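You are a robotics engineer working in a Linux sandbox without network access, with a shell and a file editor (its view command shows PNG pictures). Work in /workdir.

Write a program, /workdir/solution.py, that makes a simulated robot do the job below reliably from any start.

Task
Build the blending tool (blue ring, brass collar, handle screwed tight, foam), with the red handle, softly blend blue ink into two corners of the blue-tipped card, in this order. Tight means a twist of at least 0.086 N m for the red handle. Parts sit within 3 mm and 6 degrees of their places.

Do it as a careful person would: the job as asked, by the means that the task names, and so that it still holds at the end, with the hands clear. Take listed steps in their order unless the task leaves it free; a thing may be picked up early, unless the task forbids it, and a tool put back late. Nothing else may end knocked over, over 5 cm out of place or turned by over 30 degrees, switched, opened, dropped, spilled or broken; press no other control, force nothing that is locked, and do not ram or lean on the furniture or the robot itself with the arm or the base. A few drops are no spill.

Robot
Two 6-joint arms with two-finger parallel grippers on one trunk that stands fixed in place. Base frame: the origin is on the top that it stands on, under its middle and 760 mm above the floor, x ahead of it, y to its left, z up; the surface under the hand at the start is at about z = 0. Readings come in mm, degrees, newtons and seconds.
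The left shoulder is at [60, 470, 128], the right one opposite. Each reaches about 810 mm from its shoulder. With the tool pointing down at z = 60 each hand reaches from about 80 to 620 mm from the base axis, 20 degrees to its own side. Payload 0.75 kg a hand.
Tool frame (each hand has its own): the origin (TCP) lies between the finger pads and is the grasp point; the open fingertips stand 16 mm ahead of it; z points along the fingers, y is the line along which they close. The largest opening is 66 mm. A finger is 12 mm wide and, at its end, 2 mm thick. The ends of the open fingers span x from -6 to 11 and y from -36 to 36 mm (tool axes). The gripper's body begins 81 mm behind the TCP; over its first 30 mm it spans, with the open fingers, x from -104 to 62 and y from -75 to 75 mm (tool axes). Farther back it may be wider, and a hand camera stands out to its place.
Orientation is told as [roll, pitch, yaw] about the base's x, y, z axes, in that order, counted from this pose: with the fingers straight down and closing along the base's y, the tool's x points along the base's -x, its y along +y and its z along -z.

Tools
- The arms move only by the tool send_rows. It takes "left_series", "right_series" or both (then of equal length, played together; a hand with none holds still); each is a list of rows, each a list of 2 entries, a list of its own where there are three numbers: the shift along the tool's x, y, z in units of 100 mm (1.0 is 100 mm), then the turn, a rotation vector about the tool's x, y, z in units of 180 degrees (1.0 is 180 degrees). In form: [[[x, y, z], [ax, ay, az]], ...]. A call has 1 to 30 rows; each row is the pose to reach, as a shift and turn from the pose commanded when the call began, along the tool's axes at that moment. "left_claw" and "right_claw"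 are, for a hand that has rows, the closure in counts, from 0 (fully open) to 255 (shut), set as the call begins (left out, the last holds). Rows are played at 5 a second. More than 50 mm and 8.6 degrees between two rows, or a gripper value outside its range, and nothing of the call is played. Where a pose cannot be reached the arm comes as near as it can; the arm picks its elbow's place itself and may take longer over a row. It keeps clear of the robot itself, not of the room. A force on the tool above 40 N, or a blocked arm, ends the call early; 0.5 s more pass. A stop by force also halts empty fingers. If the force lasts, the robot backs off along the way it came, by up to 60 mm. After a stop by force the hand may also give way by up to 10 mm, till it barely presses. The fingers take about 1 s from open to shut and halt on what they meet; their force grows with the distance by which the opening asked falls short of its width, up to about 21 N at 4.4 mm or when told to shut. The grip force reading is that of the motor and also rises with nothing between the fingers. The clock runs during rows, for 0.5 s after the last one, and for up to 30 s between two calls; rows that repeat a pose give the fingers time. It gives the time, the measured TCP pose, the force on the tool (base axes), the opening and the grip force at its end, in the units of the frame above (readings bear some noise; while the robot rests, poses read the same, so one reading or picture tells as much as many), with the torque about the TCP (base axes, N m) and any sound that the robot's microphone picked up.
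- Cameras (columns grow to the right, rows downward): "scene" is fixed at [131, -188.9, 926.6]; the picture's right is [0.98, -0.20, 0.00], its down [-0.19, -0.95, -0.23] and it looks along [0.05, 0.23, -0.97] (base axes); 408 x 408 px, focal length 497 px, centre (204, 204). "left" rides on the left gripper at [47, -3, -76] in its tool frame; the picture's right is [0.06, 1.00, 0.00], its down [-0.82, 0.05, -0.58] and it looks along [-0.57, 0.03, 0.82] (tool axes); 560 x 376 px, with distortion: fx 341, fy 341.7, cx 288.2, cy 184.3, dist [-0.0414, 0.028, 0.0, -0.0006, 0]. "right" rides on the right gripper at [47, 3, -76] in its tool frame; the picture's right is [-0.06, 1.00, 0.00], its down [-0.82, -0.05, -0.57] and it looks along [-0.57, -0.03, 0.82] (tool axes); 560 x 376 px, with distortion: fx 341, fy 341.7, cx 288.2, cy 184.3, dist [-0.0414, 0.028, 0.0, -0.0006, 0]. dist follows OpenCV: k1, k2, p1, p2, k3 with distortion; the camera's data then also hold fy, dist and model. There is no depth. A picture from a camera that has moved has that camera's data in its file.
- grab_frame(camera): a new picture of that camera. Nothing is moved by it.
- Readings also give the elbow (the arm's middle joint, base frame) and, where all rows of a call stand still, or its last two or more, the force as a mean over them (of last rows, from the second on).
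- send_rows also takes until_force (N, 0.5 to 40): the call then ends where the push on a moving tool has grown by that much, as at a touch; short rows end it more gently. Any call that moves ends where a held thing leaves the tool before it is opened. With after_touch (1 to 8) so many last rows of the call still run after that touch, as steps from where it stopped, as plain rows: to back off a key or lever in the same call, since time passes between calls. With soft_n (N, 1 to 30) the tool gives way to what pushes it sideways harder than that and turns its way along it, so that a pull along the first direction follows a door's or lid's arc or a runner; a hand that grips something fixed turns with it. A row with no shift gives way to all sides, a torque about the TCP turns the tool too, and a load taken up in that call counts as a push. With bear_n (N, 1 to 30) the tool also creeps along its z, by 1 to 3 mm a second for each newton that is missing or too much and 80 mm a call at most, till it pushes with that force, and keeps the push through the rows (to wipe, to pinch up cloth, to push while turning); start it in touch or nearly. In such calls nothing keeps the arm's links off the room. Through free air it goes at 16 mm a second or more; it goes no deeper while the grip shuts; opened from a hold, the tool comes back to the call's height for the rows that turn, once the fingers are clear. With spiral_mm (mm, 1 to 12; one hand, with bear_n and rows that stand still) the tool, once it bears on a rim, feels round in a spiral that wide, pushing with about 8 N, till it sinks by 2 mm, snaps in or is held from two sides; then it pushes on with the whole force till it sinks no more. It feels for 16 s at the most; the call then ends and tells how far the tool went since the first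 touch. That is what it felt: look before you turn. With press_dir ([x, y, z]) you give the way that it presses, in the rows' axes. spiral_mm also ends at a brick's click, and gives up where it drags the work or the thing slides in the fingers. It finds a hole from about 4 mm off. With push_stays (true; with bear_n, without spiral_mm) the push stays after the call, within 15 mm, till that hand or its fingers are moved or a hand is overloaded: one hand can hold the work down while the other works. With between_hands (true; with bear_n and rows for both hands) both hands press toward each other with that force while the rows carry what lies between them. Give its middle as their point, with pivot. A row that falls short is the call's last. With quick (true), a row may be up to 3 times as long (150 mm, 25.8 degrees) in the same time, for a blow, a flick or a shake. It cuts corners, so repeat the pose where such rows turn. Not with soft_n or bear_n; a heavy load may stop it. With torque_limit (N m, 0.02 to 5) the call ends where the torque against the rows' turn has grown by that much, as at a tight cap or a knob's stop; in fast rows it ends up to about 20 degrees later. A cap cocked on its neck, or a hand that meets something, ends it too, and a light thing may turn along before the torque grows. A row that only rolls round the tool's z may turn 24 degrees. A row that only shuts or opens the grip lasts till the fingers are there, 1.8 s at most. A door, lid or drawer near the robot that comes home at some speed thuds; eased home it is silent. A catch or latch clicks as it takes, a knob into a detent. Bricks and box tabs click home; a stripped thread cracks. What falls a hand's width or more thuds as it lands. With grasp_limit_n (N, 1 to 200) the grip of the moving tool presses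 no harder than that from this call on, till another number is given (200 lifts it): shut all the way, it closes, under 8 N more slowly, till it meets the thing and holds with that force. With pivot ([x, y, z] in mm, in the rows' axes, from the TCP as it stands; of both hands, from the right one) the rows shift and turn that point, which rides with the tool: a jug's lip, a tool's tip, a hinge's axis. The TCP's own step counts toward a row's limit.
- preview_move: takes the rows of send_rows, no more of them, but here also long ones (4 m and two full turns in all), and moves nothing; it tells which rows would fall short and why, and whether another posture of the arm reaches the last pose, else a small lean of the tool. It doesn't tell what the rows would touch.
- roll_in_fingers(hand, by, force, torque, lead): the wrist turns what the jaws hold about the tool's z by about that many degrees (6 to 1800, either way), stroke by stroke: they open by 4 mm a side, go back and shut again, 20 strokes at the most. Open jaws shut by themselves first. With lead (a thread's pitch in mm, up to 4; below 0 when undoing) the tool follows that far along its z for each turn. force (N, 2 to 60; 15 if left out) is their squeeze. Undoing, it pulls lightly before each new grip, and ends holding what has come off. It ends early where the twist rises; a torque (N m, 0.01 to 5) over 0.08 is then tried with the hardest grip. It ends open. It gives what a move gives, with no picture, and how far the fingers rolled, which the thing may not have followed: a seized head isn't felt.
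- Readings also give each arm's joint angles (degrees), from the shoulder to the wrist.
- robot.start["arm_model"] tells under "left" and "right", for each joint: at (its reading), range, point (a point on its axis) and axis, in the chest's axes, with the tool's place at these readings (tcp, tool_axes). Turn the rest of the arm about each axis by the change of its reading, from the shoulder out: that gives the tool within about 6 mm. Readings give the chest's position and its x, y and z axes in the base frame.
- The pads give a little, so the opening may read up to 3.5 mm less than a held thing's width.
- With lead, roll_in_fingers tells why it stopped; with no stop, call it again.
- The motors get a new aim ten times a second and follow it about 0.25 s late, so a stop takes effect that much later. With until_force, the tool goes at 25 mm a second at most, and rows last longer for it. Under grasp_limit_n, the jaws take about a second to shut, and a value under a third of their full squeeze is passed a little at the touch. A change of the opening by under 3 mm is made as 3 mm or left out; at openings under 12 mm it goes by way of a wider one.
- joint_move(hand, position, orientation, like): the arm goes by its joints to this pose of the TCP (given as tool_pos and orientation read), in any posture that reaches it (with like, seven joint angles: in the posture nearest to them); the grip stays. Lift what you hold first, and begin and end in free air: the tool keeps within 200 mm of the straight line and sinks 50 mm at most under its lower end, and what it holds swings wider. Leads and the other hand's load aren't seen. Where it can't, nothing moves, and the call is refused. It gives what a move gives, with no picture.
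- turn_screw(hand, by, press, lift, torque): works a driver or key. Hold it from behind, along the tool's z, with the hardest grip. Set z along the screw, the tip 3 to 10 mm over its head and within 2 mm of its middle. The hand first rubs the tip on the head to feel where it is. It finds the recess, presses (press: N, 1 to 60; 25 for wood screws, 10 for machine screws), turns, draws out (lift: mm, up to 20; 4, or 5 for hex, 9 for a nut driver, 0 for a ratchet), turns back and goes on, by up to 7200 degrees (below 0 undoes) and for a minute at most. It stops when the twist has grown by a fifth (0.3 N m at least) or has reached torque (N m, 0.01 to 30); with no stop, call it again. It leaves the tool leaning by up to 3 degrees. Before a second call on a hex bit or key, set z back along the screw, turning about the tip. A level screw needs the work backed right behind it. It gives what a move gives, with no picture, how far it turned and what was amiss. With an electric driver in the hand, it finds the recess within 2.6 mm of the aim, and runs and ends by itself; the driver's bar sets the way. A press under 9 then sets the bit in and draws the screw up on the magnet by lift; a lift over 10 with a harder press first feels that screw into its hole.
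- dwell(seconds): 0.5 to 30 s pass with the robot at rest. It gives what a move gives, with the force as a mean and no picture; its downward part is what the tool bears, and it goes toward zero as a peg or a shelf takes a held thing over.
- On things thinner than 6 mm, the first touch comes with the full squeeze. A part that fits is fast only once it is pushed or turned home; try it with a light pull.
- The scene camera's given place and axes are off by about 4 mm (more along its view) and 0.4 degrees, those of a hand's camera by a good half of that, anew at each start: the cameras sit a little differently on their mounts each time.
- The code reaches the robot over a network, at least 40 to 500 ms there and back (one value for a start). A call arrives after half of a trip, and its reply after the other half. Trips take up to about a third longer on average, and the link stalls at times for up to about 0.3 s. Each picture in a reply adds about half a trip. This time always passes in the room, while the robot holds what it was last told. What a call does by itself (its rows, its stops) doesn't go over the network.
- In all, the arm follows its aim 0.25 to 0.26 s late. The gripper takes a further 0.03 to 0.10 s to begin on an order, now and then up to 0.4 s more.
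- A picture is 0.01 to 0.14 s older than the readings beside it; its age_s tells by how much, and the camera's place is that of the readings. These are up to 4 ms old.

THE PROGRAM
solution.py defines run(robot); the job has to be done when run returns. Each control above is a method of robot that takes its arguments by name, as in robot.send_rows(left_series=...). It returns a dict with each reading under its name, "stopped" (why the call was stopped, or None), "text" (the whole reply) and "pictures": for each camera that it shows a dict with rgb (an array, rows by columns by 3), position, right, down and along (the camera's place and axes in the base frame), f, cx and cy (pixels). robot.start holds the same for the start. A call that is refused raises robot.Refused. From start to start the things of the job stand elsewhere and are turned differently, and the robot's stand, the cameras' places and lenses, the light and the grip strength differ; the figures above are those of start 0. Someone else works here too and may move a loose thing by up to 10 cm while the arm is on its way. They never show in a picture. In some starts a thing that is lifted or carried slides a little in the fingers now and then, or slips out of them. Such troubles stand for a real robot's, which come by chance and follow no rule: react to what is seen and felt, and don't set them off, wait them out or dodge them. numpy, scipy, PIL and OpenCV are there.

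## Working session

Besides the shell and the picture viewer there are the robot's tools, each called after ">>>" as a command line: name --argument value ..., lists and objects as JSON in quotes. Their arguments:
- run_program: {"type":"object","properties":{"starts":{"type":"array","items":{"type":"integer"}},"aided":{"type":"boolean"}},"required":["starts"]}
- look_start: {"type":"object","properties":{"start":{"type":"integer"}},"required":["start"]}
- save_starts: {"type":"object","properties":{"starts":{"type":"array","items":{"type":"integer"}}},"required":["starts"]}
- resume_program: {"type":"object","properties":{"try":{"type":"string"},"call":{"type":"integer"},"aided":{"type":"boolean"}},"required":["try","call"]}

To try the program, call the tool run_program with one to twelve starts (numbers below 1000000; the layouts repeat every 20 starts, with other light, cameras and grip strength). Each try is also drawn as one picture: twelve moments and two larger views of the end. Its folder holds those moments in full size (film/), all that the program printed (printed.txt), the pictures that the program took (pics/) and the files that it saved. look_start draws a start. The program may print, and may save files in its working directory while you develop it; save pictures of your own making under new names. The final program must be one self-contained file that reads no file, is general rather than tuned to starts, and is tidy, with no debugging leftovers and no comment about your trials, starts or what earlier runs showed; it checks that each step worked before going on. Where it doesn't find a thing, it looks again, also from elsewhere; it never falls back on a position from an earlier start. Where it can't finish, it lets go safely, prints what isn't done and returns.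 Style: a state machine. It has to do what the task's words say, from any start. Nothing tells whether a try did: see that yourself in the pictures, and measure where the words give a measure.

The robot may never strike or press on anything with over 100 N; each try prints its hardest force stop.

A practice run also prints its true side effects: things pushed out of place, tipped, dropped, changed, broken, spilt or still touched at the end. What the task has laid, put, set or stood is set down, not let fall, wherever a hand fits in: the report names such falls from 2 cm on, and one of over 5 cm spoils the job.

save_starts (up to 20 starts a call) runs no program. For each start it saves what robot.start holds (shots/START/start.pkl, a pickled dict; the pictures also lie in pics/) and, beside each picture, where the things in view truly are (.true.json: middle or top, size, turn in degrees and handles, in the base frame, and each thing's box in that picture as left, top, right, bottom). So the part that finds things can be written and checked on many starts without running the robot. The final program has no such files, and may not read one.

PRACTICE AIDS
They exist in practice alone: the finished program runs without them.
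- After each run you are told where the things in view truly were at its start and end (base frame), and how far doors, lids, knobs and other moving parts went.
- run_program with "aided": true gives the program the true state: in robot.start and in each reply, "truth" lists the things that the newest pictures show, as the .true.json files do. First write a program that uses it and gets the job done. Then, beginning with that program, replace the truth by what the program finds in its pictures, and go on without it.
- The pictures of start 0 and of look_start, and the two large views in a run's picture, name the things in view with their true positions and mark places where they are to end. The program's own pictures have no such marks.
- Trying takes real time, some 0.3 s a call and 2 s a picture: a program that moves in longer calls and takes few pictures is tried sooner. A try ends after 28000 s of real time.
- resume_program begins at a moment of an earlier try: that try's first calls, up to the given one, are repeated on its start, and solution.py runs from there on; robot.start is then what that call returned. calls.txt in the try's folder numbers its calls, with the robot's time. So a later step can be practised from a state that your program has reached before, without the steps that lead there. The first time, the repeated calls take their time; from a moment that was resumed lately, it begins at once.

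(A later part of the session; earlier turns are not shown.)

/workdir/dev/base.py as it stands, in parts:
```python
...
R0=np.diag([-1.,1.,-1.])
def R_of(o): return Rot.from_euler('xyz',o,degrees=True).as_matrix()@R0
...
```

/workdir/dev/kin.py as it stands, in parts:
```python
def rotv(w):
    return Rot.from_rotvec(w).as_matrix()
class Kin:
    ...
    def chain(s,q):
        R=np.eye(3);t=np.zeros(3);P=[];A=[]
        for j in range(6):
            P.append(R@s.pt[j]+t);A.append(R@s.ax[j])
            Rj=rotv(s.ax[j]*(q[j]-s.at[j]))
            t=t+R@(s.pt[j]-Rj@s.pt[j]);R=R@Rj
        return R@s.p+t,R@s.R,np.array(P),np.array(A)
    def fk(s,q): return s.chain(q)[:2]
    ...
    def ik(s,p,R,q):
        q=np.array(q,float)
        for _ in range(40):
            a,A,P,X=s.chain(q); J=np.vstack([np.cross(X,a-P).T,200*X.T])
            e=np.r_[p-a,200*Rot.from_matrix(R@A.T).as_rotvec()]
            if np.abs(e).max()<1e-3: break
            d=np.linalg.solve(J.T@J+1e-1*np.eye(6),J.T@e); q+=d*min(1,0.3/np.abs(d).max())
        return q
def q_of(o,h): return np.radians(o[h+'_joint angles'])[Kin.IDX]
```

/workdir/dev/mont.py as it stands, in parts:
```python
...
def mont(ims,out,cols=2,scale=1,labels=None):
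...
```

>>> run_program --starts '[0,6]' --aided true

```text
start 0: the program ran to its end; ended at 315 s after 255 calls; force stops 0; side effects: none; picture: runs/004_start0/film.png
truly, at the start (base frame, mm): wooden head middle [345.0, -118.0, 22.0], turned -4.0 degrees; blue ring middle [258.0, -61.0, 4.0], turned 131.0 degrees; brass collar middle [419.0, -17.0, 4.0], turned -79.0 degrees; fresh foam disc middle [260.0, -131.0, 12.0], turned -83.0 degrees; red handle middle [184.0, -60.0, 9.0], turned 156.0 degrees; white card with a blue corner middle [289.0, 177.0, 1.0], its own corners [[220.0, 231.0, 0.0], [219.0, 123.0, 0.0], [359.0, 122.0, 0.0], [359.0, 230.0, 0.0]], 100% lying open; blue foam pad middle [342.0, 99.0, 19.0], turned -84.0 degrees; blending tool for blue ink middle [303.0, 94.0, 13.0], turned -84.0 degrees; black ink pad lid middle [504.0, 35.0, 12.0], turned -106.0 degrees; black ink pad middle [504.0, 35.0, 8.0], turned -106.0 degrees; teal ink pad lid middle [500.0, 160.0, 12.0], turned -87.0 degrees; rubber stamp middle [505.0, -100.0, 12.0], turned -76.0 degrees; teal ink pad middle [500.0, 160.0, 8.0], turned -87.0 degrees; heat tool switch middle [355.0, -386.0, 55.0], turned to -12.0 degrees (shut -12.0, open 12.0); blending parts board middle [238.0, -161.0, 9.0], turned 97.0 degrees; craft heat tool middle [296.0, -385.0, 25.0], turned -90.0 degrees
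truly, at the end (base frame, mm): wooden head middle [345.0, -118.0, 22.0], turned -4.0 degrees; blue ring middle [258.0, -61.0, 4.0], turned 131.0 degrees; brass collar middle [419.0, -17.0, 4.0], turned -79.0 degrees; fresh foam disc middle [260.0, -131.0, 12.0], turned -83.0 degrees; red handle middle [184.0, -60.0, 9.0], turned 156.0 degrees; white card with a blue corner middle [289.0, 177.0, 1.0], its own corners [[220.0, 231.0, 0.0], [219.0, 123.0, 0.0], [359.0, 122.0, 0.0], [359.0, 230.0, 0.0]], 100% lying open; embosser lever middle [267.0, -590.0, 115.0], turned to -0.0 degrees (shut 0.0, open 33.0); heat tool switch middle [355.0, -386.0, 55.0], turned to -12.0 degrees (shut -12.0, open 12.0); craft heat tool middle [296.0, -385.0, 25.0], turned -90.0 degrees; blank white card middle [275.0, 525.0, 1.0], its own corners [[203.0, 575.0, 0.0], [208.0, 467.0, 0.0], [348.0, 475.0, 0.0], [342.0, 583.0, 0.0]], 100% lying open; blue ink pad lid middle [343.0, 385.0, 7.0], turned -49.0 degrees; embosser die middle [310.0, -590.0, 23.0], slid to -0.0 (shut 0.0, open 8.0); seal embosser middle [287.0, -590.0, 43.0], turned -90.0 degrees; blue ink pad middle [267.0, 321.0, 8.0], turned -44.0 degrees; white gift tag blank middle [435.0, 530.0, 1.0], its own corners [[396.0, 561.0, 0.0], [390.0, 508.0, 0.0], [475.0, 499.0, 0.0], [480.0, 552.0, 0.0]], 100% lying open; rubber roller middle [335.0, -270.0, 16.0], turned to 1.8 degrees (shut 0.0, open 360.0)
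truly, parts that move: heat tool switch turns from -12 (shut) to 12 (open) degrees: -12 at the start, -12 to -12 on the way, -12 at the end; rubber roller turns from 0 (shut) to 360 (open) degrees: 1.8 at the start, 1.8 to 1.8 on the way, 1.8 at the end; embosser die slides from 0 (shut) to 8 (open) mm: -0 at the start, -0 to -0 on the way, -0 at the end; embosser lever turns from 0 (shut) to 33 (open) degrees: -0 at the start, -0 to -0 on the way, -0 at the end

start 6: the program ran to its end; ended at 372 s after 255 calls; force stops 0; side effects: none; picture: runs/004_start6/film.png
truly, at the start (base frame, mm): wooden head middle [251.0, -59.0, 22.0], turned 91.0 degrees; blue ring middle [189.0, -64.0, 4.0], turned -79.0 degrees; brass collar middle [300.0, -62.0, 4.0], turned 48.0 degrees; fresh foam disc middle [278.0, -124.0, 12.0], turned -90.0 degrees; red handle middle [363.0, -155.0, 9.0], turned 8.0 degrees; white card with a blue corner middle [289.0, 177.0, 1.0], its own corners [[220.0, 231.0, 0.0], [219.0, 123.0, 0.0], [359.0, 122.0, 0.0], [359.0, 230.0, 0.0]], 100% lying open; blue foam pad middle [342.0, 99.0, 19.0], turned -84.0 degrees; blending tool for blue ink middle [303.0, 94.0, 13.0], turned -84.0 degrees; black ink pad lid middle [504.0, 35.0, 12.0], turned -106.0 degrees; black ink pad middle [504.0, 35.0, 8.0], turned -106.0 degrees; heat tool switch middle [355.0, -386.0, 55.0], turned to -12.0 degrees (shut -12.0, open 12.0); teal ink pad lid middle [500.0, 160.0, 12.0], turned -87.0 degrees; teal ink pad middle [500.0, 160.0, 8.0], turned -87.0 degrees; rubber stamp middle [505.0, -100.0, 12.0], turned -76.0 degrees; rubber roller middle [335.0, -270.0, 16.0], turned to 1.8 degrees (shut 0.0, open 360.0); blending parts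 board middle [252.0, -150.0, 9.0], turned 90.0 degrees
truly, at the end (base frame, mm): wooden head middle [251.0, -59.0, 22.0], turned 91.0 degrees; blue ring middle [189.0, -64.0, 4.0], turned -79.0 degrees; brass collar middle [300.0, -62.0, 4.0], turned 48.0 degrees; fresh foam disc middle [278.0, -124.0, 12.0], turned -90.0 degrees; red handle middle [363.0, -155.0, 9.0], turned 8.0 degrees; white card with a blue corner middle [289.0, 177.0, 1.0], its own corners [[220.0, 231.0, 0.0], [219.0, 123.0, 0.0], [359.0, 122.0, 0.0], [359.0, 230.0, 0.0]], 100% lying open; embosser lever middle [267.0, -590.0, 115.0], turned to -0.0 degrees (shut 0.0, open 33.0); heat tool switch middle [355.0, -386.0, 55.0], turned to -12.0 degrees (shut -12.0, open 12.0); craft heat tool middle [296.0, -385.0, 25.0], turned -90.0 degrees; blank white card middle [275.0, 525.0, 1.0], its own corners [[203.0, 575.0, 0.0], [208.0, 467.0, 0.0], [348.0, 475.0, 0.0], [342.0, 583.0, 0.0]], 100% lying open; embosser die middle [310.0, -590.0, 23.0], slid to -0.0 (shut 0.0, open 8.0); seal embosser middle [287.0, -590.0, 43.0], turned -90.0 degrees; blue ink pad lid middle [362.0, 376.0, 7.0], turned -35.0 degrees; white gift tag blank middle [435.0, 530.0, 1.0], its own corners [[396.0, 561.0, 0.0], [390.0, 508.0, 0.0], [475.0, 499.0, 0.0], [480.0, 552.0, 0.0]], 100% lying open; blue ink pad middle [304.0, 295.0, 8.0], turned -30.0 degrees; rubber roller middle [335.0, -270.0, 16.0], turned to 1.8 degrees (shut 0.0, open 360.0)
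truly, parts that move: heat tool switch turns from -12 (shut) to 12 (open) degrees: -12 at the start, -12 to -12 on the way, -12 at the end; rubber roller turns from 0 (shut) to 360 (open) degrees: 1.8 at the start, 1.8 to 1.8 on the way, 1.8 at the end; embosser die slides from 0 (shut) to 8 (open) mm: -0 at the start, -0 to -0 on the way, -0 at the end; embosser lever turns from 0 (shut) to 33 (open) degrees: -0 at the start, -0 to -0 on the way, -0 at the end
```

```bash
cd /workdir; cat dev/base.py dev/kin.py > dev/k.py; cat > tmp/a1.py <<'E'
import sys; sys.path.insert(0,'dev')
from k import *
np.set_printoptions(precision=2,suppress=True,linewidth=200)
for run in sys.argv[1:]:
    L=pickle.load(open(f'runs/{run}/log.pkl','rb'))
    K={h:Kin(L[0][2],h) for h in('left','right')}
    prev={h:K[h].at for h in K}
    E={h:[] for h in K}
    for n,kw,o in L[1:]:
        if 'cmd' not in o: continue
        h=o['hand'];q=q_of(o,h)
        q2=K[h].ik(np.array(o[h+'_tool_pos']),R_of(o[h+'_orientation']),q)
        if 'pose' in n: E[h].append(np.r_[np.degrees(o['cmd']-q2),np.degrees(q2-prev[h]),np.degrees(q2-q)])
        if 'step' in n and h=='right' and run==sys.argv[1]:
            j=int(n[-1]); print(n[-5:],'lag',np.degrees(o['cmd']-q2),'moved',np.degrees(q2-prev[h]),o[h+'_ft_force'])
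        prev[h]=q2
    for h in E:
        A=np.array(E[h]); print(run,h,'ik-q',np.abs(A[:,12:]).max(0))
        for j in range(6):
            a=A[A[:,6+j]>1,j];c=A[A[:,6+j]<-1,j]
            print(' j',j,'pos %.2f+-%.2f neg %.2f+-%.2f'%(a.mean(),a.std(),c.mean(),c.std()))
E
python3 tmp/a1.py 004_start0 004_start6
```

```text
step0 lag [ 0.12  0.28 -0.22  0.53 -0.34 -0.43] moved [ 2.69 -0.06  0.09 -0.09 -0.08 -0.09] [-3.1, -7.1, 0.7]
step0 lag [ 0.26  0.24 -0.2   0.3  -0.33 -0.02] moved [ 0.36  0.04 -0.02  0.23 -0.01 -0.41] [-2.5, -5.0, -0.2]
step0 lag [-0.01  0.1  -0.04  0.45 -0.39 -0.09] moved [ 0.53  0.14 -0.17 -0.14  0.06  0.07] [-3.1, -7.4, 0.5]
step0 lag [ 0.09  0.12 -0.12  0.39 -0.24 -0.23] moved [ 0.15 -0.02  0.08  0.05 -0.15  0.13] [-2.4, -7.4, -0.2]
step0 lag [-0.37  0.07 -0.05  0.39 -0.27 -0.18] moved [-0.04  0.05 -0.07 -0.    0.02 -0.04] [-3.1, -5.0, 0.0]
step0 lag [-0.4   0.02 -0.01  0.48 -0.2  -0.14] moved [-0.47  0.05 -0.04 -0.09 -0.07 -0.05] [-3.0, -4.3, -0.4]
step0 lag [-0.24 -0.    0.02  0.48 -0.21  0.02] moved [-0.66  0.02 -0.03 -0.    0.01 -0.16] [-1.4, -2.8, 0.4]
step0 lag [-0.13 -0.07  0.16  0.25 -0.3  -0.  ] moved [-0.61  0.06 -0.14  0.23  0.09  0.02] [-1.8, -3.6, 0.8]
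step0 lag [-0.28 -0.05  0.08  0.38 -0.04  0.01] moved [-0.85 -0.01  0.08 -0.13 -0.26 -0.02] [-0.3, 1.6, 2.8]
step0 lag [-0.2  -0.11  0.13  0.34 -0.17 -0.1 ] moved [-1.08  0.06 -0.05  0.04  0.13  0.11] [-3.4, -5.9, -2.0]
step0 lag [-0.25 -0.15  0.18  0.34 -0.19  0.  ] moved [-0.2   0.04 -0.05 -0.    0.02 -0.1 ] [-2.7, -4.1, -0.8]
step1 lag [-0.24  0.18  0.35  0.39 -0.33 -0.29] moved [-0.    2.67 -0.17 -0.05  0.14  0.29] [-2.6, -2.9, 2.3]
step1 lag [-0.31  0.18  0.26  0.47 -0.27 -0.38] moved [ 0.07  0.5   0.09 -0.08 -0.06  0.08] [-2.4, -3.2, 1.3]
step1 lag [-0.25  0.31  0.22  0.44 -0.25 -0.3 ] moved [-0.06  0.12  0.05  0.03 -0.03 -0.08] [-2.7, -3.7, 2.5]
step1 lag [-0.15  0.34  0.28  0.32 -0.27 -0.16] moved [-0.09  0.22 -0.06  0.12  0.02 -0.14] [-1.1, -0.8, 3.6]
step1 lag [-0.14 -0.19  0.29  0.38 -0.34 -0.17] moved [-0.01  0.02 -0.01 -0.05  0.08  0.01] [-0.5, 0.4, 1.9]
step1 lag [-0.13 -0.7   0.3   0.38 -0.35 -0.16] moved [-0.01  0.01 -0.01 -0.    0.01 -0.01] [-1.2, 0.8, 0.3]
step1 lag [-0.12 -1.17  0.29  0.23 -0.32 -0.09] moved [-0.02 -0.03  0.02  0.14 -0.03 -0.06] [0.5, 4.4, -1.2]
step1 lag [-0.14 -1.6   0.19  0.47 -0.28 -0.09] moved [ 0.02 -0.07  0.09 -0.24 -0.04 -0.  ] [0.6, 1.3, -4.0]
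step1 lag [-0.09 -1.88  0.23  0.37 -0.28 -0.02] moved [-0.05 -0.71 -0.04  0.1  -0.01 -0.07] [3.4, 7.2, -2.8]
step1 lag [-0.04 -1.84  0.28  0.19 -0.31  0.06] moved [-0.05 -1.04 -0.06  0.18  0.04 -0.09] [4.8, 9.4, -1.3]
step1 lag [-0.08 -2.04  0.27  0.28 -0.3  -0.  ] moved [ 0.04 -0.05  0.02 -0.09 -0.02  0.07] [1.5, 4.4, -3.9]
step2 lag [-0.06 -1.61  0.38  0.28 -0.16  0.06] moved [-0.02 -0.43  2.89  0.   -0.14 -0.07] [6.0, 11.6, -0.2]
step2 lag [ 0.   -1.61  0.65  0.3  -0.16  0.12] moved [-0.06 -0.01  0.23 -0.02  0.   -0.06] [6.0, 10.6, -0.9]
step2 lag [-0.01 -1.56  0.37  0.33 -0.13  0.01] moved [ 0.01 -0.05  0.53 -0.03 -0.04  0.11] [4.6, 9.5, -1.7]
step2 lag [ 0.   -1.48  0.2   0.3   0.08  0.04] moved [-0.01 -0.08  0.42  0.03 -0.2  -0.03] [6.6, 11.6, 0.1]
step2 lag [ 0.04 -1.44 -0.3   0.25  0.12  0.19] moved [-0.04 -0.04 -0.    0.04 -0.04 -0.15] [-0.5, -0.4, -4.6]
step2 lag [ 0.   -1.37 -0.13  0.3  -0.12  0.12] moved [ 0.04 -0.06 -0.67 -0.05  0.24  0.07] [-2.0, -3.8, -5.7]
step2 lag [ 0.01 -1.36 -0.24  0.32 -0.16  0.11] moved [-0.01 -0.01 -0.39 -0.02  0.04  0.01] [0.1, -0.4, -4.5]
step2 lag [ 0.02 -1.39 -0.07  0.29 -0.36  0.12] moved [-0.    0.03 -0.67  0.04  0.2  -0.01] [-1.9, -2.6, -4.9]
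step2 lag [ 0.05 -1.31 -0.52  0.4   0.    0.1 ] moved [-0.03 -0.08 -0.55 -0.11 -0.37  0.02] [0.3, -1.6, -3.6]
step2 lag [-0.   -1.3  -0.04  0.38 -0.09  0.04] moved [ 0.05 -0.01 -1.48  0.02  0.09  0.06] [-1.1, -2.8, -5.1]
step2 lag [ 0.03 -1.27  0.02  0.32 -0.35  0.08] moved [-0.03 -0.03 -0.32  0.05  0.26 -0.05] [-2.0, -3.3, -5.0]
step3 lag [-0.04 -1.31  0.14  0.49 -0.38 -0.26] moved [ 0.07  0.03 -0.12  2.83  0.03  0.34] [2.2, 3.2, -0.8]
step3 lag [-0.06 -1.27  0.1   0.69 -0.08 -0.18] moved [ 0.01 -0.04  0.04  0.3  -0.3  -0.07] [2.8, 3.2, -1.4]
step3 lag [-0.07 -1.25  0.09  0.41 -0.04 -0.15] moved [ 0.02 -0.02  0.01  0.52 -0.05 -0.03] [1.4, 2.2, -1.5]
step3 lag [-0.08 -1.25  0.15  0.67 -0.09 -0.16] moved [ 0.01 -0.   -0.06 -0.    0.06  0.01] [1.8, 1.8, -2.9]
step3 lag [-0.06 -1.18  0.09  0.11 -0.01 -0.13] moved [-0.02 -0.07  0.06  0.05 -0.08 -0.04] [1.2, 2.0, -2.3]
step3 lag [-0.05 -1.18  0.13  0.23 -0.07 -0.09] moved [-0.01 -0.   -0.04 -0.61  0.05 -0.04] [1.2, 1.3, -2.5]
step3 lag [-0.08 -1.14  0.1   0.19 -0.05 -0.15] moved [ 0.03 -0.05  0.04 -0.47 -0.02  0.06] [2.5, 3.8, -1.7]
step3 lag [-0.06 -1.11  0.11  0.31 -0.1  -0.11] moved [-0.02 -0.02 -0.02 -0.61  0.05 -0.04] [2.5, 3.7, -1.0]
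step3 lag [-0.07 -1.12  0.15  0.38 -0.12 -0.13] moved [ 0.01  0.   -0.04 -1.08  0.01  0.02] [1.8, 3.8, -1.1]
step3 lag [-0.05 -1.03  0.05  0.18  0.   -0.06] moved [-0.01 -0.09  0.11 -0.79 -0.12 -0.08] [2.7, 4.0, 0.0]
step3 lag [-0.06 -1.05 -0.01  0.31  0.06 -0.08] moved [ 0.01  0.02  0.05 -0.38 -0.05  0.02] [1.6, 4.1, -0.8]
step4 lag [-0.04 -1.08  0.1   0.51  0.31 -0.07] moved [-0.02  0.03 -0.11 -0.2   2.75 -0.01] [3.3, 4.7, -0.6]
step4 lag [-0.1  -1.    0.03  0.6   0.26 -0.05] moved [ 0.07 -0.08  0.07 -0.09  0.55 -0.02] [4.3, 4.5, -1.6]
step4 lag [-0.09 -1.02  0.07  0.56  0.35 -0.02] moved [-0.01  0.02 -0.04  0.03  0.16 -0.03] [4.4, 6.2, -1.0]
step4 lag [-0.08 -0.94 -0.03  0.6   0.18  0.  ] moved [-0.02 -0.08  0.1  -0.04  0.42 -0.02] [2.3, 2.5, -1.8]
step4 lag [-0.13 -0.97  0.04  0.58 -0.36 -0.15] moved [ 0.06  0.03 -0.06  0.01  0.04  0.15] [0.4, 0.1, -1.0]
step4 lag [-0.08 -0.9  -0.01  0.23 -0.27  0.08] moved [-0.05 -0.06  0.05  0.36 -0.58 -0.23] [0.3, 2.5, -0.8]
step4 lag [-0.08 -1.    0.12  0.4  -0.7   0.03] moved [-0.01  0.1  -0.13 -0.18 -0.07  0.05] [-0.6, -2.9, -2.0]
step4 lag [-0.12 -0.9   0.04  0.44 -0.5   0.06] moved [ 0.05 -0.1   0.08 -0.04 -0.7  -0.02] [-0.4, -0.9, -0.9]
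step4 lag [-0.11 -0.88  0.04  0.45 -0.36  0.04] moved [-0.01 -0.02 -0.   -0.   -1.14  0.02] [0.9, 2.0, -0.6]
step4 lag [-0.09 -0.93  0.17  0.45 -0.27  0.05] moved [-0.02  0.05 -0.13 -0.   -1.09 -0.01] [2.7, 2.7, 0.3]
step4 lag [-0.08 -0.89  0.16  0.4  -0.46  0.08] moved [-0.01 -0.03  0.01  0.05 -0.06 -0.03] [-1.0, -1.7, -1.4]
step5 lag [-0.06 -0.91  0.18  0.32 -0.41  0.42] moved [-0.02  0.02 -0.03  0.07 -0.05  2.66] [0.7, 1.6, -0.5]
step5 lag [-0.05 -0.87  0.16  0.22 -0.26  0.36] moved [-0.01 -0.04  0.02  0.1  -0.15  0.56] [1.5, 3.0, 0.0]
step5 lag [-0.02 -0.82  0.1   0.17 -0.16  0.46] moved [-0.03 -0.05  0.06  0.05 -0.09  0.15] [1.1, 0.5, -2.4]
step5 lag [-0.06 -0.78  0.07  0.26 -0.12  0.34] moved [ 0.04 -0.03  0.03 -0.09 -0.04  0.37] [0.6, 0.5, -2.4]
step5 lag [-0.06 -0.78  0.08  0.26 -0.14 -0.16] moved [-0.   -0.01 -0.01  0.    0.02 -0.  ] [0.7, 1.7, 0.0]
step5 lag [-0.05 -0.75  0.07  0.27 -0.14 -0.25] moved [-0.01 -0.02  0.02 -0.    0.   -0.41] [0.5, 2.6, -0.4]
step5 lag [-0.05 -0.75  0.07  0.27 -0.14 -0.45] moved [ 0.  -0.   0.  -0.  -0.  -0.3] [1.8, 2.5, 0.4]
step5 lag [-0.05 -0.75  0.06  0.27 -0.13 -0.25] moved [ 0.   -0.    0.01 -0.   -0.01 -0.7 ] [0.4, 2.3, 0.1]
step5 lag [-0.01 -0.77  0.11  0.18 -0.21 -0.39] moved [-0.04  0.02 -0.05  0.09  0.07 -0.87] [1.8, 2.9, -0.2]
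step5 lag [-0.01 -0.77  0.11  0.18 -0.2  -0.19] moved [ 0.   -0.    0.01 -0.   -0.01 -1.2 ] [1.0, 1.7, 0.5]
step5 lag [-0.01 -0.8   0.18  0.18 -0.23 -0.44] moved [ 0.    0.04 -0.07  0.    0.04  0.  ] [1.5, 2.2, 0.1]
004_start0 left ik-q [0.07 0.08 0.19 0.09 0.15 0.12]
 j 0 pos 0.13+-0.20 neg -0.05+-0.17
 j 1 pos 1.16+-0.15 neg -0.54+-0.36
 j 2 pos 0.19+-0.33 neg -0.56+-0.26
 j 3 pos -0.11+-0.23 neg 0.02+-0.31
 j 4 pos 0.33+-0.20 neg -0.08+-0.29
 j 5 pos 0.07+-0.28 neg -0.05+-0.31
004_start0 right ik-q [0.09 0.11 0.11 0.1  0.14 0.18]
 j 0 pos 0.10+-0.17 neg -0.26+-0.12
 j 1 pos 0.37+-0.26 neg -1.13+-0.35
 j 2 pos 0.37+-0.21 neg -0.25+-0.42
 j 3 pos 0.47+-0.14 neg 0.06+-0.21
 j 4 pos 0.11+-0.29 neg -0.15+-0.28
 j 5 pos 0.07+-0.32 neg -0.37+-0.16
004_start6 left ik-q [0.1  0.09 0.15 0.1  0.12 0.09]
 j 0 pos 0.09+-0.11 neg -0.09+-0.13
 j 1 pos 1.06+-0.15 neg -0.49+-0.24
 j 2 pos 0.10+-0.23 neg -0.69+-0.20
 j 3 pos 0.08+-0.29 neg -0.14+-0.32
 j 4 pos 0.40+-0.22 neg 0.08+-0.20
 j 5 pos 0.13+-0.22 neg -0.21+-0.29
004_start6 right ik-q [0.07 0.11 0.15 0.07 0.08 0.09]
 j 0 pos 0.08+-0.13 neg -0.24+-0.11
 j 1 pos 0.45+-0.17 neg -1.20+-0.25
 j 2 pos 0.37+-0.17 neg -0.37+-0.34
 j 3 pos 0.45+-0.19 neg 0.12+-0.25
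 j 4 pos 0.12+-0.16 neg -0.13+-0.34
 j 5 pos -0.12+-0.20 neg -0.28+-0.13
```

```bash
cd /workdir; cat > dev/cam.py <<'E'
class Cam:
    def __init__(s,pic,p=None,R=None):
        s.rgb=pic['rgb']; s.pic=pic
        if R is None:
            u,_,v=np.linalg.svd(np.array([pic['right'],pic['down'],pic['along']]).T); R=u@v
        s.R=R; s.p=np.array(pic['position'] if p is None else p,float)
        s.K=np.array([[pic['f'],0,pic['cx']],[0,pic.get('fy',pic['f']),pic['cy']],[0,0,1.]])
        s.d=np.array(pic.get('dist',np.zeros(5)),float)
    def proj(s,P):
        X=(np.asarray(P,float)-s.p)@s.R
        z=np.maximum(X[...,2],1e-3); x=np.clip(X[...,0]/z,-3,3); y=np.clip(X[...,1]/z,-3,3); r=x*x+y*y
        k1,k2,p1,p2,k3=s.d; g=1+r*(k1+r*(k2+r*k3))
        u=x*g+2*p1*x*y+p2*(r+2*x*x); v=y*g+p1*(r+2*y*y)+2*p2*x*y
        return np.stack([s.K[0,0]*u+s.K[0,2],s.K[1,1]*v+s.K[1,2]],-1)
    def ray(s,uv):
        uv=np.asarray(uv,float); n=cv2.undistortPoints(uv.reshape(-1,1,2),s.K,s.d).reshape(-1,2)
        return (np.c_[n,np.ones(len(n))]@s.R.T).reshape(uv.shape[:-1]+(3,))
    def hit(s,uv,z):
        d=s.ray(uv); return s.p+d*((z-s.p[2])/d[...,2])[...,None]
    def top(s,x0,y0,nx,ny,res,z=0,img=None):
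        X,Y=np.meshgrid(x0+res*np.arange(nx),y0+res*np.arange(ny))
        uv=s.proj(np.stack([X,Y,np.full_like(X,z,dtype=float)],-1)).astype(np.float32)
        return cv2.remap(s.rgb if img is None else img,uv[...,0],uv[...,1],cv2.INTER_LINEAR)
E
cat dev/base.py dev/kin.py dev/cam.py > dev/k.py; cat > tmp/a2.py <<'E'
import sys; sys.path.insert(0,'dev')
from k import *; from mont import mont
L=pickle.load(open('runs/004_start6/log.pkl','rb'))
pics=[(n,c,p) for n,kw,o in L[1:] for c,p in o.get('pictures',{}).items()]
ims=[]
for n,c,p in [pics[0],pics[2],pics[3]]:
    t=Cam(p).top(80,-330,450,500,1.0)
    g=np.log(t.astype(np.float32)+8)
    hp=cv2.GaussianBlur(g,(0,0),1.5)-cv2.GaussianBlur(g,(0,0),8)
    ims+=[t[:,:,::-1],np.clip(128+hp*1200,0,255).astype(np.uint8)[:,:,::-1]]
mont(ims[::2]+ims[1::2],'tmp/a.png',3)
E
python3 tmp/a2.py
```

```text
(no output)
```

View /workdir/tmp/a.png

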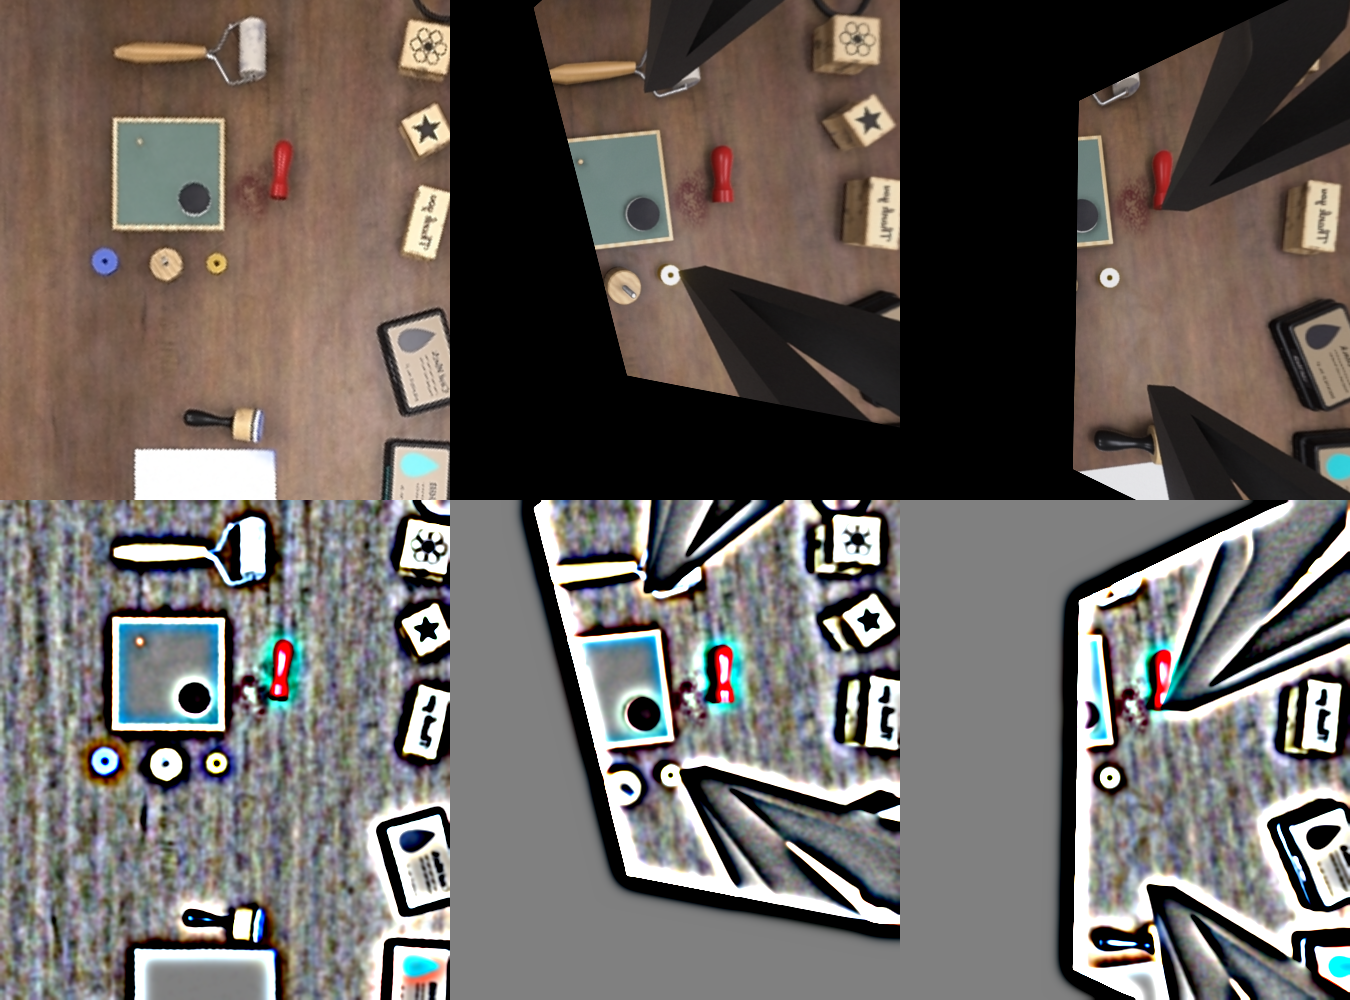

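```bash
cd /workdir; cat > dev/reg.py <<'E'
from scipy.optimize import least_squares
RES=1.5; X0,Y0,NX,NY=40.,-450.,380,680
GX,GY=np.meshgrid(X0+RES*np.arange(NX),Y0+RES*np.arange(NY))
def blur(a,s): return cv2.GaussianBlur(a,(0,0),s)
def grain(cam,far=None):
    P=np.stack([GX,GY,0*GX],-1)
    d=P-cam.p; dist=np.linalg.norm(d,axis=-1)
    uv=cam.proj(P).astype(np.float32); H,W=cam.rgb.shape[:2]
    ok=(uv[...,0]>3)&(uv[...,0]<W-4)&(uv[...,1]>3)&(uv[...,1]<H-4)&(d@cam.R[:,2]>0.4*dist)&(cam.p[2]>0.38*dist)
    img=cam.rgb.astype(np.float32)
    px=RES*cam.K[0,0]/dist
    t=cv2.remap(img,uv[...,0],uv[...,1],cv2.INTER_LINEAR)
    for lim,s in((1.5,0.9),(3,1.8)):
        if (px[ok]>lim).any(): t=np.where((px>lim)[...,None],cv2.remap(blur(img,s),uv[...,0],uv[...,1],cv2.INTER_LINEAR),t)
    g=np.log(t+4); gs=blur(g,0.8)
    c=np.stack([gs.mean(-1),gs[...,0]-gs[...,1],gs[...,1]-gs[...,2]],-1)
    brown=ok&(c[...,0]>3.6)&(c[...,0]<5.2)&(c[...,1]>0.08)&(c[...,1]<0.55)&(c[...,2]>0.0)&(c[...,2]<0.5)
    if brown.sum()<500: return np.zeros((NY,NX,3),np.float32),np.zeros((NY,NX),bool)
    med=np.median(c[brown],0)
    m=ok&(np.abs(c-med)<[0.5,0.15,0.16]).all(-1)
    w=m.astype(np.float32); loc=blur(c[...,0]*w,10)/(blur(w,10)+1e-3)
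    m&=np.abs(c[...,0]-loc)<0.25
    m=cv2.erode(cv2.morphologyEx(m.astype(np.uint8),cv2.MORPH_OPEN,np.ones((3,3))),np.ones((5,5)))>0
    w=m.astype(np.float32)[...,None]
    f=np.stack([g.mean(-1),1.5*(g[...,0]-g[...,1]),1.2*(g[...,1]-g[...,2])],-1).astype(np.float32)
    nb=lambda s: blur(f*w,s)/(blur(w,s)[...,None]+1e-3)
    F=(nb(1.1)-nb(4.0))*w
    F=F/np.sqrt((blur((F*F).sum(-1),8)/(blur(w,8)+1e-3))+1e-5)[...,None]
    return F.astype(np.float32),m
def matches(F,m,Fr,mr,half,reach,step):
    out=[]; ys,xs=np.nonzero(m)
    if len(ys)==0: return np.zeros((0,5))
    Er=(Fr*Fr).sum(-1); wm=m.astype(np.float32)
    n=half+reach
    for y in range(max(ys.min()+half//2,n),min(ys.max()-half//2,NY-n-1),step):
        for x in range(max(xs.min()+half//2,n),min(xs.max()-half//2,NX-n-1),step):
            a=np.s_[y-half:y+half+1,x-half:x+half+1]; b=np.s_[y-n:y+n+1,x-n:x+n+1]
            if wm[a].mean()<0.5 or mr[b].mean()<0.3: continue
            c=cv2.matchTemplate(Fr[b],F[a],cv2.TM_CCORR)
            e=cv2.matchTemplate(Er[b],wm[a],cv2.TM_CCORR)
            ea=(F[a]**2).sum()
            c/=np.sqrt(np.maximum(e,0.5*ea)*ea)
            _,v,_,(i,j)=cv2.minMaxLoc(c)
            if not(0<i<2*reach and 0<j<2*reach) or v<0.25: continue
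            sub=lambda l,c0,r: 0.5*(l-r)/min(l-2*c0+r,-1e-9)
            di=sub(*c[j,i-1:i+2]); dj=sub(*c[j-1:j+2,i])
            cy,cx=[(wm[a]*g).sum()/wm[a].sum() for g in np.mgrid[-half:half+1,-half:half+1]]
            X=X0+RES*(x+cx);Y=Y0+RES*(y+cy)
            out.append([X,Y,X+RES*(i+di-reach),Y+RES*(j+dj-reach),v])
    return np.array(out).reshape(-1,5)
def register(cam,ref,sig=(12,5),verbose=False):
    Fr,mr=ref; p0,R0_=cam.p.copy(),cam.R.copy(); x=np.zeros(6)
    S=np.r_[[sig[0]]*3,[np.radians(sig[1])]*3]
    for it,(half,reach,step,tol) in enumerate([(16,28,10,5.),(14,7,10,2.),(12,3,9,1.),(12,3,9,0.7)]):
        c=Cam(cam.pic,p0+x[:3],rotv(x[3:])@R0_)
        F,m=grain(c); M=matches(F,m,Fr,mr,half,reach,step)
        if len(M)<8: return None
        rays=(np.c_[M[:,:2],np.zeros(len(M))]-c.p)@c.R@R0_.T
        def err(x):
            d=rays@rotv(x[3:]).T; p=p0+x[:3]
            return p[:2]+d[:,:2]*(-p[2]/d[:,2:])-M[:,2:4]
        if it==0:
            e0=err(x).ravel(); J=np.stack([(err(x+1e-3*S*np.eye(6)[k]).ravel()-e0)/1e-3 for k in range(6)],-1)
            rng=np.random.default_rng(0); best=(-1,None)
            for _ in range(600):
                k=rng.choice(len(M),3,replace=False); r=np.r_[2*k,2*k+1]
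                z=-np.linalg.solve(J[r].T@J[r]/4+np.eye(6),J[r].T@e0[r]/4)
                sc=(np.exp(-0.5*(err(z*S)**2).sum(1)/9)*M[:,4]).sum()-0.03*z@z
                if sc>best[0]: best=(sc,z*S)
            if best[1] is None: return None
            x=best[1]
        for _ in range(8):
            e=err(x); w=1/(1+(e**2).sum(1)/tol**2)**2*M[:,4]
            J=np.stack([(err(x+1e-3*S*np.eye(6)[k])-e).ravel()/1e-3 for k in range(6)],-1)
            W=np.repeat(w,2)/0.5**2/3
            Hm=J.T@(J*W[:,None])
            x=x-S*np.linalg.solve(Hm+np.eye(6),J.T@(W*e.ravel())+x/S)
        r=np.linalg.norm(err(x),axis=1)
        if verbose: print(it,len(M),(r<tol*1.5).sum(),np.median(r).round(2),np.median(M[:,4]).round(2),x[:3].round(1),np.degrees(x[3:]).round(2))
    return Cam(cam.pic,p0+x[:3],rotv(x[3:])@R0_),Hm/np.outer(S,S),(r<1.2).sum(),len(M),np.median(r)
E
cat dev/base.py dev/kin.py dev/cam.py dev/reg.py > dev/k.py; cat > tmp/a3.py <<'E'
import sys; sys.path.insert(0,'dev')
from k import *; from mont import mont
np.set_printoptions(precision=2,suppress=True,linewidth=200)
for run in sys.argv[1:]:
    L=pickle.load(open(f'runs/{run}/log.pkl','rb'))
    out=[];last=None;t0=time.time()
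    for n,kw,o in L[1:]:
        if 'cmd' in o: last=o
        for c,p in o.get('pictures',{}).items():
            if c=='scene': ref=grain(Cam(p)); continue
            cam=Cam(p); r=register(cam,ref)
            if r is None: print('fail'); continue
            t=r[0]; w=Rot.from_matrix(t.R@cam.R.T).as_rotvec(degrees=True)
            sd=np.sqrt(np.diag(np.linalg.inv(r[1]+1e-6*np.eye(6))))
            if len(out)%4==0: print(n[11:],c,cam.p,t.p-cam.p,w,r[2],r[3],round(r[4],2),'sd',sd[:3].max().round(2),np.degrees(sd[3:]).max().round(2))
            out.append(dict(n=n,h=c,o={k:v for k,v in last.items() if k not in('pictures','text')},p0=cam.p,R0=cam.R,p=t.p,R=t.R,H=r[1],inl=r[2],tot=r[3],truth=o['truth']))
    print(time.time()-t0)
    pickle.dump(out,open(f'tmp/reg_{run}.pkl','wb'))
E
python3 tmp/a3.py 004_start0 004_start6
```

```text
cal right [ 237.1 -305.2  189.9] [-5.15 14.56 -5.55] [ 2.41 -1.2   0.87] 319 366 0.49 sd 0.33 0.05
cal right [ 156.4 -109.7  192.7] [-6.1  16.24 -3.06] [2.52 0.05 0.99] 256 293 0.45 sd 0.35 0.06
cal right [ 252.9 -259.3  237. ] [-4.76 14.82 -5.78] [ 2.51 -0.96  1.13] 445 492 0.41 sd 0.28 0.06
cal right [ 160.1 -257.4  241.8] [-6.81 15.89 -5.34] [ 2.49 -0.4   1.15] 448 513 0.45 sd 0.25 0.04
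cal right [ 251.1 -173.9  152.1] [-7.49 15.16 -3.93] [ 1.32 -0.08  1.64] 214 237 0.53 sd 0.56 0.1
cal right [ 224.9 -206.8  202.2] [-3.22 14.7  -3.61] [ 2.29 -2.06 -0.55] 214 229 0.38 sd 0.46 0.1
cal right [ 247.4 -102.1  231.9] [-5.49 14.24 -5.25] [2.88 0.49 1.34] 239 272 0.37 sd 0.48 0.1
step right [234.9 -96.1 167.8] [-5.1  14.24 -3.87] [ 2.65 -0.23  1.03] 190 212 0.47 sd 0.53 0.1
step right [230.4 -94.  182.9] [-4.73 14.59 -3.33] [ 2.64 -0.34  0.93] 220 241 0.47 sd 0.51 0.09
step right [236.1 -96.  183.5] [-4.8  14.61 -3.22] [ 2.62 -0.22  1.09] 196 232 0.5 sd 0.55 0.1
cal left [172.6  37.5 229.3] [ 2.92 14.09 -2.8 ] [-0.16  2.14 -1.87] 383 404 0.33 sd 0.22 0.04
cal left [189.  199.2 207.8] [ 1.11 13.35 -2.63] [-0.68  2.   -1.53] 184 193 0.33 sd 0.49 0.12
cal left [196.6 151.7 169.2] [ 2.37 14.16 -1.96] [-0.46  2.02 -1.4 ] 150 165 0.3 sd 0.5 0.1
cal left [283.8 158.2 203.8] [ 2.52 14.05 -1.29] [-1.05  2.08 -1.61] 219 222 0.29 sd 0.41 0.08
cal left [231.7 196.4 226.4] [ 1.79 14.87 -0.95] [-0.98  2.95 -1.48] 203 222 0.34 sd 0.5 0.1
cal left [174.7 160.3 202.5] [ 2.35 13.97 -0.34] [-1.82  1.94 -1.36] 152 153 0.25 sd 0.61 0.16
80.42310571670532
cal right [ 238.1 -304.4  189.9] [  6.85 -10.1    3.48] [-3.04 -0.99  7.25] 312 345 0.26 sd 0.29 0.05
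cal right [ 154.  -107.1  192.1] [ -4.82 -10.78   0.02] [-1.98 -2.19  7.15] 287 328 0.31 sd 0.31 0.04
cal right [ 253.8 -259.6  236.4] [ 6.31 -9.19  3.6 ] [-3.06 -1.12  6.72] 420 462 0.35 sd 0.25 0.04
cal right [ 159.6 -256.4  240.3] [  5.89 -11.69   2.21] [-2.56 -1.67  6.74] 448 509 0.35 sd 0.23 0.03
cal right [ 250.2 -172.1  150.4] [  0.57 -10.17   1.05] [-4.68 -2.83  6.41] 218 236 0.27 sd 0.42 0.07
cal right [ 224.5 -205.4  202.5] [ -4.62 -12.72  -3.64] [-1.04 -2.5   7.29] 183 195 0.27 sd 0.52 0.11
cal right [ 248.3 -102.   227.3] [-3.06 -7.63  4.18] [-1.81 -0.02  5.78] 274 303 0.26 sd 0.4 0.07
step right [234.8 -95.9 167.2] [ -2.19 -11.65   1.07] [-2.16 -1.52  7.1 ] 215 228 0.26 sd 0.4 0.08
step right [230.1 -92.8 181.9] [ -2.29 -11.73   0.32] [-2.05 -1.74  7.06] 241 255 0.29 sd 0.35 0.06
step right [236.  -93.  183.9] [ -2.29 -11.3    0.17] [-2.35 -1.75  7.  ] 255 279 0.26 sd 0.32 0.06
cal left [172.6  38.2 228.2] [-12.25 -15.21   2.56] [-1.88 -2.04  0.02] 295 317 0.31 sd 0.31 0.05
cal left [190.2 199.9 209. ] [ -9.78 -14.41   2.91] [-1.34 -2.4  -0.26] 115 116 0.15 sd 0.83 0.22
cal left [196.7 154.  169. ] [-12.85 -13.61   0.67] [-1.62 -2.48 -0.34] 153 170 0.35 sd 0.59 0.11
cal left [284.8 159.3 203.6] [-11.17 -12.     0.9 ] [-1.15 -2.88 -0.26] 98 108 0.27 sd 1.35 0.33
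cal left [230.8 197.6 225.2] [-11.36  -6.93   0.94] [-2.66 -2.51 -0.82] 44 52 0.32 sd 3.49 0.85
cal left [175.9 161.8 202.9] [-11.55 -12.63  -0.42] [-1.2  -2.66  0.16] 145 145 0.24 sd 0.62 0.15
75.15635418891907
```

```bash
cd /workdir; cat > tmp/a4.py <<'E'
import sys; sys.path.insert(0,'dev')
from k import *
np.set_printoptions(precision=2,suppress=True,linewidth=220)
def grav(K,q):
    p,R,P,A=K.chain(q)
    com=[P[1],(P[1]+P[2])/2*0.7+0.3*P[2],P[2]+0.3*(P[4]-P[2]),P[2]+0.8*(P[4]-P[2]),P[4]+0.3*(p-P[4]),P[4]+0.55*(p-P[4])-10*R[:,0]]
    ms=[0.8,0.8,0.33,0.4,0.12,0.6]
    return np.array([sum(A[j]@np.cross(com[k]-P[j],[0,0,-9.81e-3*ms[k]]) for k in range(j,6)) for j in range(6)])
for run in sys.argv[1:]:
    L=pickle.load(open(f'runs/{run}/log.pkl','rb'))
    D=pickle.load(open(f'tmp/reg_{run}.pkl','rb'))
    for h in('right','left'):
        K=Kin(L[0][2],h); S=[d for d in D if d['h']==h and d['inl']>80]
        for d in S:
            o=d['o']; p,R=np.array(o[h+'_tool_pos']),R_of(o[h+'_orientation'])
            d['q']=K.ik(p,R,q_of(o,h)); d['cp']=R.T@(d['p0']-p); d['cR']=R.T@d['R0']; d['g']=grav(K,d['q'])
            d['lag']=o['cmd']-d['q']
        print(run,h,len(S),'mount',np.mean([d['cp'] for d in S],0),np.std([d['cp'] for d in S],0),'g',np.mean([d['g'] for d in S],0),np.std([d['g'] for d in S],0))
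        def res(x,use):
            v={k:np.zeros(6) for k in('base','off','cam','flex','back','sgn','gain')}
            for i,k in enumerate(use): v[k]=x[6*i:6*i+6]
            E=[]
            for d in S:
                q=d['q']+np.radians(v['off']+v['flex']*d['g']+v['back']*np.tanh(d['lag']/0.003)+v['sgn']*np.tanh(d['g']/0.02)+v['gain']*(d['q']-K.at))
                p,R=K.fk(q); Rb=rotv(np.radians(v['base'][3:]))
                p=Rb@(p-K.pt[0])+K.pt[0]+v['base'][:3]; R=Rb@R
                cp=p+R@(d['cp']+v['cam'][:3]); cR=R@rotv(np.radians(v['cam'][3:]))@d['cR']
                E.append(np.r_[d['p']-cp,Rot.from_matrix(d['R']@cR.T).as_rotvec(degrees=True)])
            return np.array(E),v
        pri=dict(base=[10]*3+[1]*3,off=[3]*6,cam=[2]*3+[1]*3,flex=[1,.5,.5,2,2,5],back=[.5]*6,sgn=[.5]*6,gain=[1]*6)
        for use in(['off'],['off','cam'],['base','off','cam'],['base','off','cam','flex'],['base','off','cam','flex','back'],['base','off','cam','flex','sgn'],['base','off','cam','flex','sgn','back','gain']):
            P=np.concatenate([pri[k] for k in use])
            r=least_squares(lambda x:np.r_[(res(x,use)[0]/[.5,.5,.5,.12,.12,.12]).ravel(),x/P],np.zeros(len(P)))
            E,v=res(r.x,use); print('  ',use,E.std(0))
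            if len(use)in(4,7): print('      ',' '.join(f'{k}{v[k]}' for k in use))
E
python3 tmp/a4.py 004_start0 004_start6
```

```text
004_start0 right 38 mount [ 47.14   1.89 -76.49] [0.43 0.28 0.28] g [ 0.    5.07  3.19  0.05 -0.01 -0.  ] [0.   1.23 0.15 0.11 0.11 0.01]
   ['off'] [2.84 1.42 1.44 0.36 0.32 0.12]
   ['off', 'cam'] [2.54 1.3  1.16 0.3  0.23 0.1 ]
   ['base', 'off', 'cam'] [0.39 0.57 0.43 0.09 0.11 0.08]
   ['base', 'off', 'cam', 'flex'] [0.39 0.55 0.39 0.08 0.12 0.07]
       base[-6.26 11.51 -0.15  0.37 -0.66 -0.05] off[-0.43  0.53  1.28  1.51 -2.9  -1.63] cam[ 0.55  0.67  2.02  0.14  0.11 -0.4 ] flex[ 0.   -0.   -0.24 -0.02  0.57 -0.9 ]
   ['base', 'off', 'cam', 'flex', 'back'] [0.39 0.55 0.39 0.08 0.12 0.07]
   ['base', 'off', 'cam', 'flex', 'sgn'] [0.4  0.54 0.39 0.08 0.11 0.07]
   ['base', 'off', 'cam', 'flex', 'sgn', 'back', 'gain'] [0.34 0.47 0.36 0.07 0.1  0.06]
       base[-6.27 12.4  -1.36  0.4  -0.64 -0.06] off[-0.53 -0.93  3.13  1.48 -2.71 -1.66] cam[ 0.56  0.72  1.22  0.14  0.08 -0.4 ] flex[ 0.    0.38 -0.78 -0.72  1.31 -0.42] sgn[ 0.   -0.03  0.09  0.07 -0.01 -0.05] back[0.   0.02 0.01 0.   0.01 0.01] gain[ 0.09 -2.26 -0.24 -0.2   0.25 -0.03]
004_start0 left 26 mount [ 47.88  -3.12 -75.93] [0.32 0.51 0.21] g [ 0.    4.61  3.17  0.05 -0.03 -0.  ] [0.   1.17 0.16 0.13 0.1  0.01]
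   ['off'] [2.23 1.02 1.05 0.29 0.23 0.13]
   ['off', 'cam'] [2.25 0.89 1.03 0.19 0.21 0.11]
   ['base', 'off', 'cam'] [0.26 0.38 0.33 0.09 0.07 0.05]
   ['base', 'off', 'cam', 'flex'] [0.27 0.37 0.34 0.08 0.07 0.04]
       base[ 3.58 11.53  0.83 -0.32 -0.33  0.06] off[-0.58  0.32  0.4   2.04  0.2  -2.55] cam[-0.78 -0.49  2.82 -0.12  0.25  0.36] flex[-0.    0.01 -0.    0.21  0.17 -0.01]
   ['base', 'off', 'cam', 'flex', 'back'] [0.26 0.36 0.34 0.08 0.07 0.04]
   ['base', 'off', 'cam', 'flex', 'sgn'] [0.28 0.37 0.33 0.08 0.06 0.04]
   ['base', 'off', 'cam', 'flex', 'sgn', 'back', 'gain'] [0.26 0.35 0.32 0.08 0.06 0.04]
       base[ 3.68 11.37  0.79 -0.26 -0.31  0.06] off[-0.58 -0.58  0.44  2.04  0.39 -2.57] cam[-0.83 -0.45  2.8  -0.11  0.24  0.35] flex[-0.    0.11 -0.05  0.31  0.51 -0.62] sgn[ 0.   -0.02  0.01  0.02 -0.    0.06] back[-0.   -0.   -0.01 -0.   -0.   -0.03] gain[ 0.15 -0.48  0.09  0.17  0.26  0.07]
004_start6 right 38 mount [ 47.54   3.27 -76.46] [0.33 0.31 0.2 ] g [ 0.    5.07  3.19  0.05 -0.01 -0.  ] [0.   1.23 0.15 0.11 0.11 0.01]
   ['off'] [1.64 0.87 0.87 0.19 0.17 0.12]
   ['off', 'cam'] [0.72 0.47 0.46 0.1  0.08 0.04]
   ['base', 'off', 'cam'] [0.32 0.4  0.39 0.06 0.07 0.04]
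   ['base', 'off', 'cam', 'flex'] [0.31 0.38 0.38 0.06 0.06 0.04]
       base[ 2.25 -2.23  0.9   0.11  0.01  0.12] off[ 1.1   0.14  0.54 -3.21  0.83 -4.87] cam[ 1.08 -2.77 -2.64 -0.22  0.17  0.06] flex[ 0.    0.01 -0.12  0.08  0.11 -2.39]
   ['base', 'off', 'cam', 'flex', 'back'] [0.31 0.37 0.34 0.07 0.07 0.04]
   ['base', 'off', 'cam', 'flex', 'sgn'] [0.31 0.38 0.38 0.07 0.06 0.04]
   ['base', 'off', 'cam', 'flex', 'sgn', 'back', 'gain'] [0.29 0.37 0.31 0.06 0.06 0.04]
       base[ 2.19 -2.48  1.15  0.11 -0.    0.12] off[ 1.07 -0.1   0.42 -3.2   1.08 -4.89] cam[ 1.08 -2.74 -2.35 -0.21  0.14  0.05] flex[ 0.    0.09 -0.13  0.18  0.61 -1.02] sgn[-0.   -0.    0.01  0.02  0.01 -0.07] back[-0.    0.    0.02  0.03 -0.01 -0.01] gain[ 0.07 -0.3   0.18  0.09  0.43 -0.01]
004_start6 left 22 mount [ 46.85  -2.01 -75.91] [0.5  0.21 0.23] g [ 0.    4.53  3.18  0.02 -0.01 -0.  ] [0.   1.23 0.16 0.11 0.1  0.01]
   ['off'] [2.95 3.31 0.64 0.46 0.35 0.09]
   ['off', 'cam'] [1.99 3.08 0.99 0.32 0.24 0.13]
   ['base', 'off', 'cam'] [0.36 0.43 0.18 0.08 0.07 0.04]
   ['base', 'off', 'cam', 'flex'] [0.37 0.43 0.17 0.08 0.06 0.04]
       base[-16.53  -6.51  -0.65  -0.31  -0.02  -0.  ] off[ 0.05  0.47 -0.78 -1.35 -2.38  0.55] cam[ 1.9  -1.48 -1.36 -0.22 -0.1   0.27] flex[ 0.    0.01  0.04  0.1  -0.17  0.57]
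   ['base', 'off', 'cam', 'flex', 'back'] [0.35 0.4  0.16 0.09 0.06 0.03]
   ['base', 'off', 'cam', 'flex', 'sgn'] [0.37 0.42 0.17 0.08 0.06 0.04]
   ['base', 'off', 'cam', 'flex', 'sgn', 'back', 'gain'] [0.36 0.38 0.15 0.08 0.06 0.03]
       base[-16.71  -6.33  -0.78  -0.25   0.02  -0.  ] off[ 0.04  0.74 -1.21 -1.34 -2.35  0.53] cam[ 1.87 -1.49 -1.08 -0.22 -0.11  0.27] flex[ 0.   -0.04  0.13  0.26 -0.31 -0.27] sgn[-0.    0.02 -0.03 -0.    0.01  0.05] back[-0.02  0.03  0.03 -0.01  0.04 -0.03] gain[ 0.08  0.25  0.08  0.11 -0.05  0.02]
```

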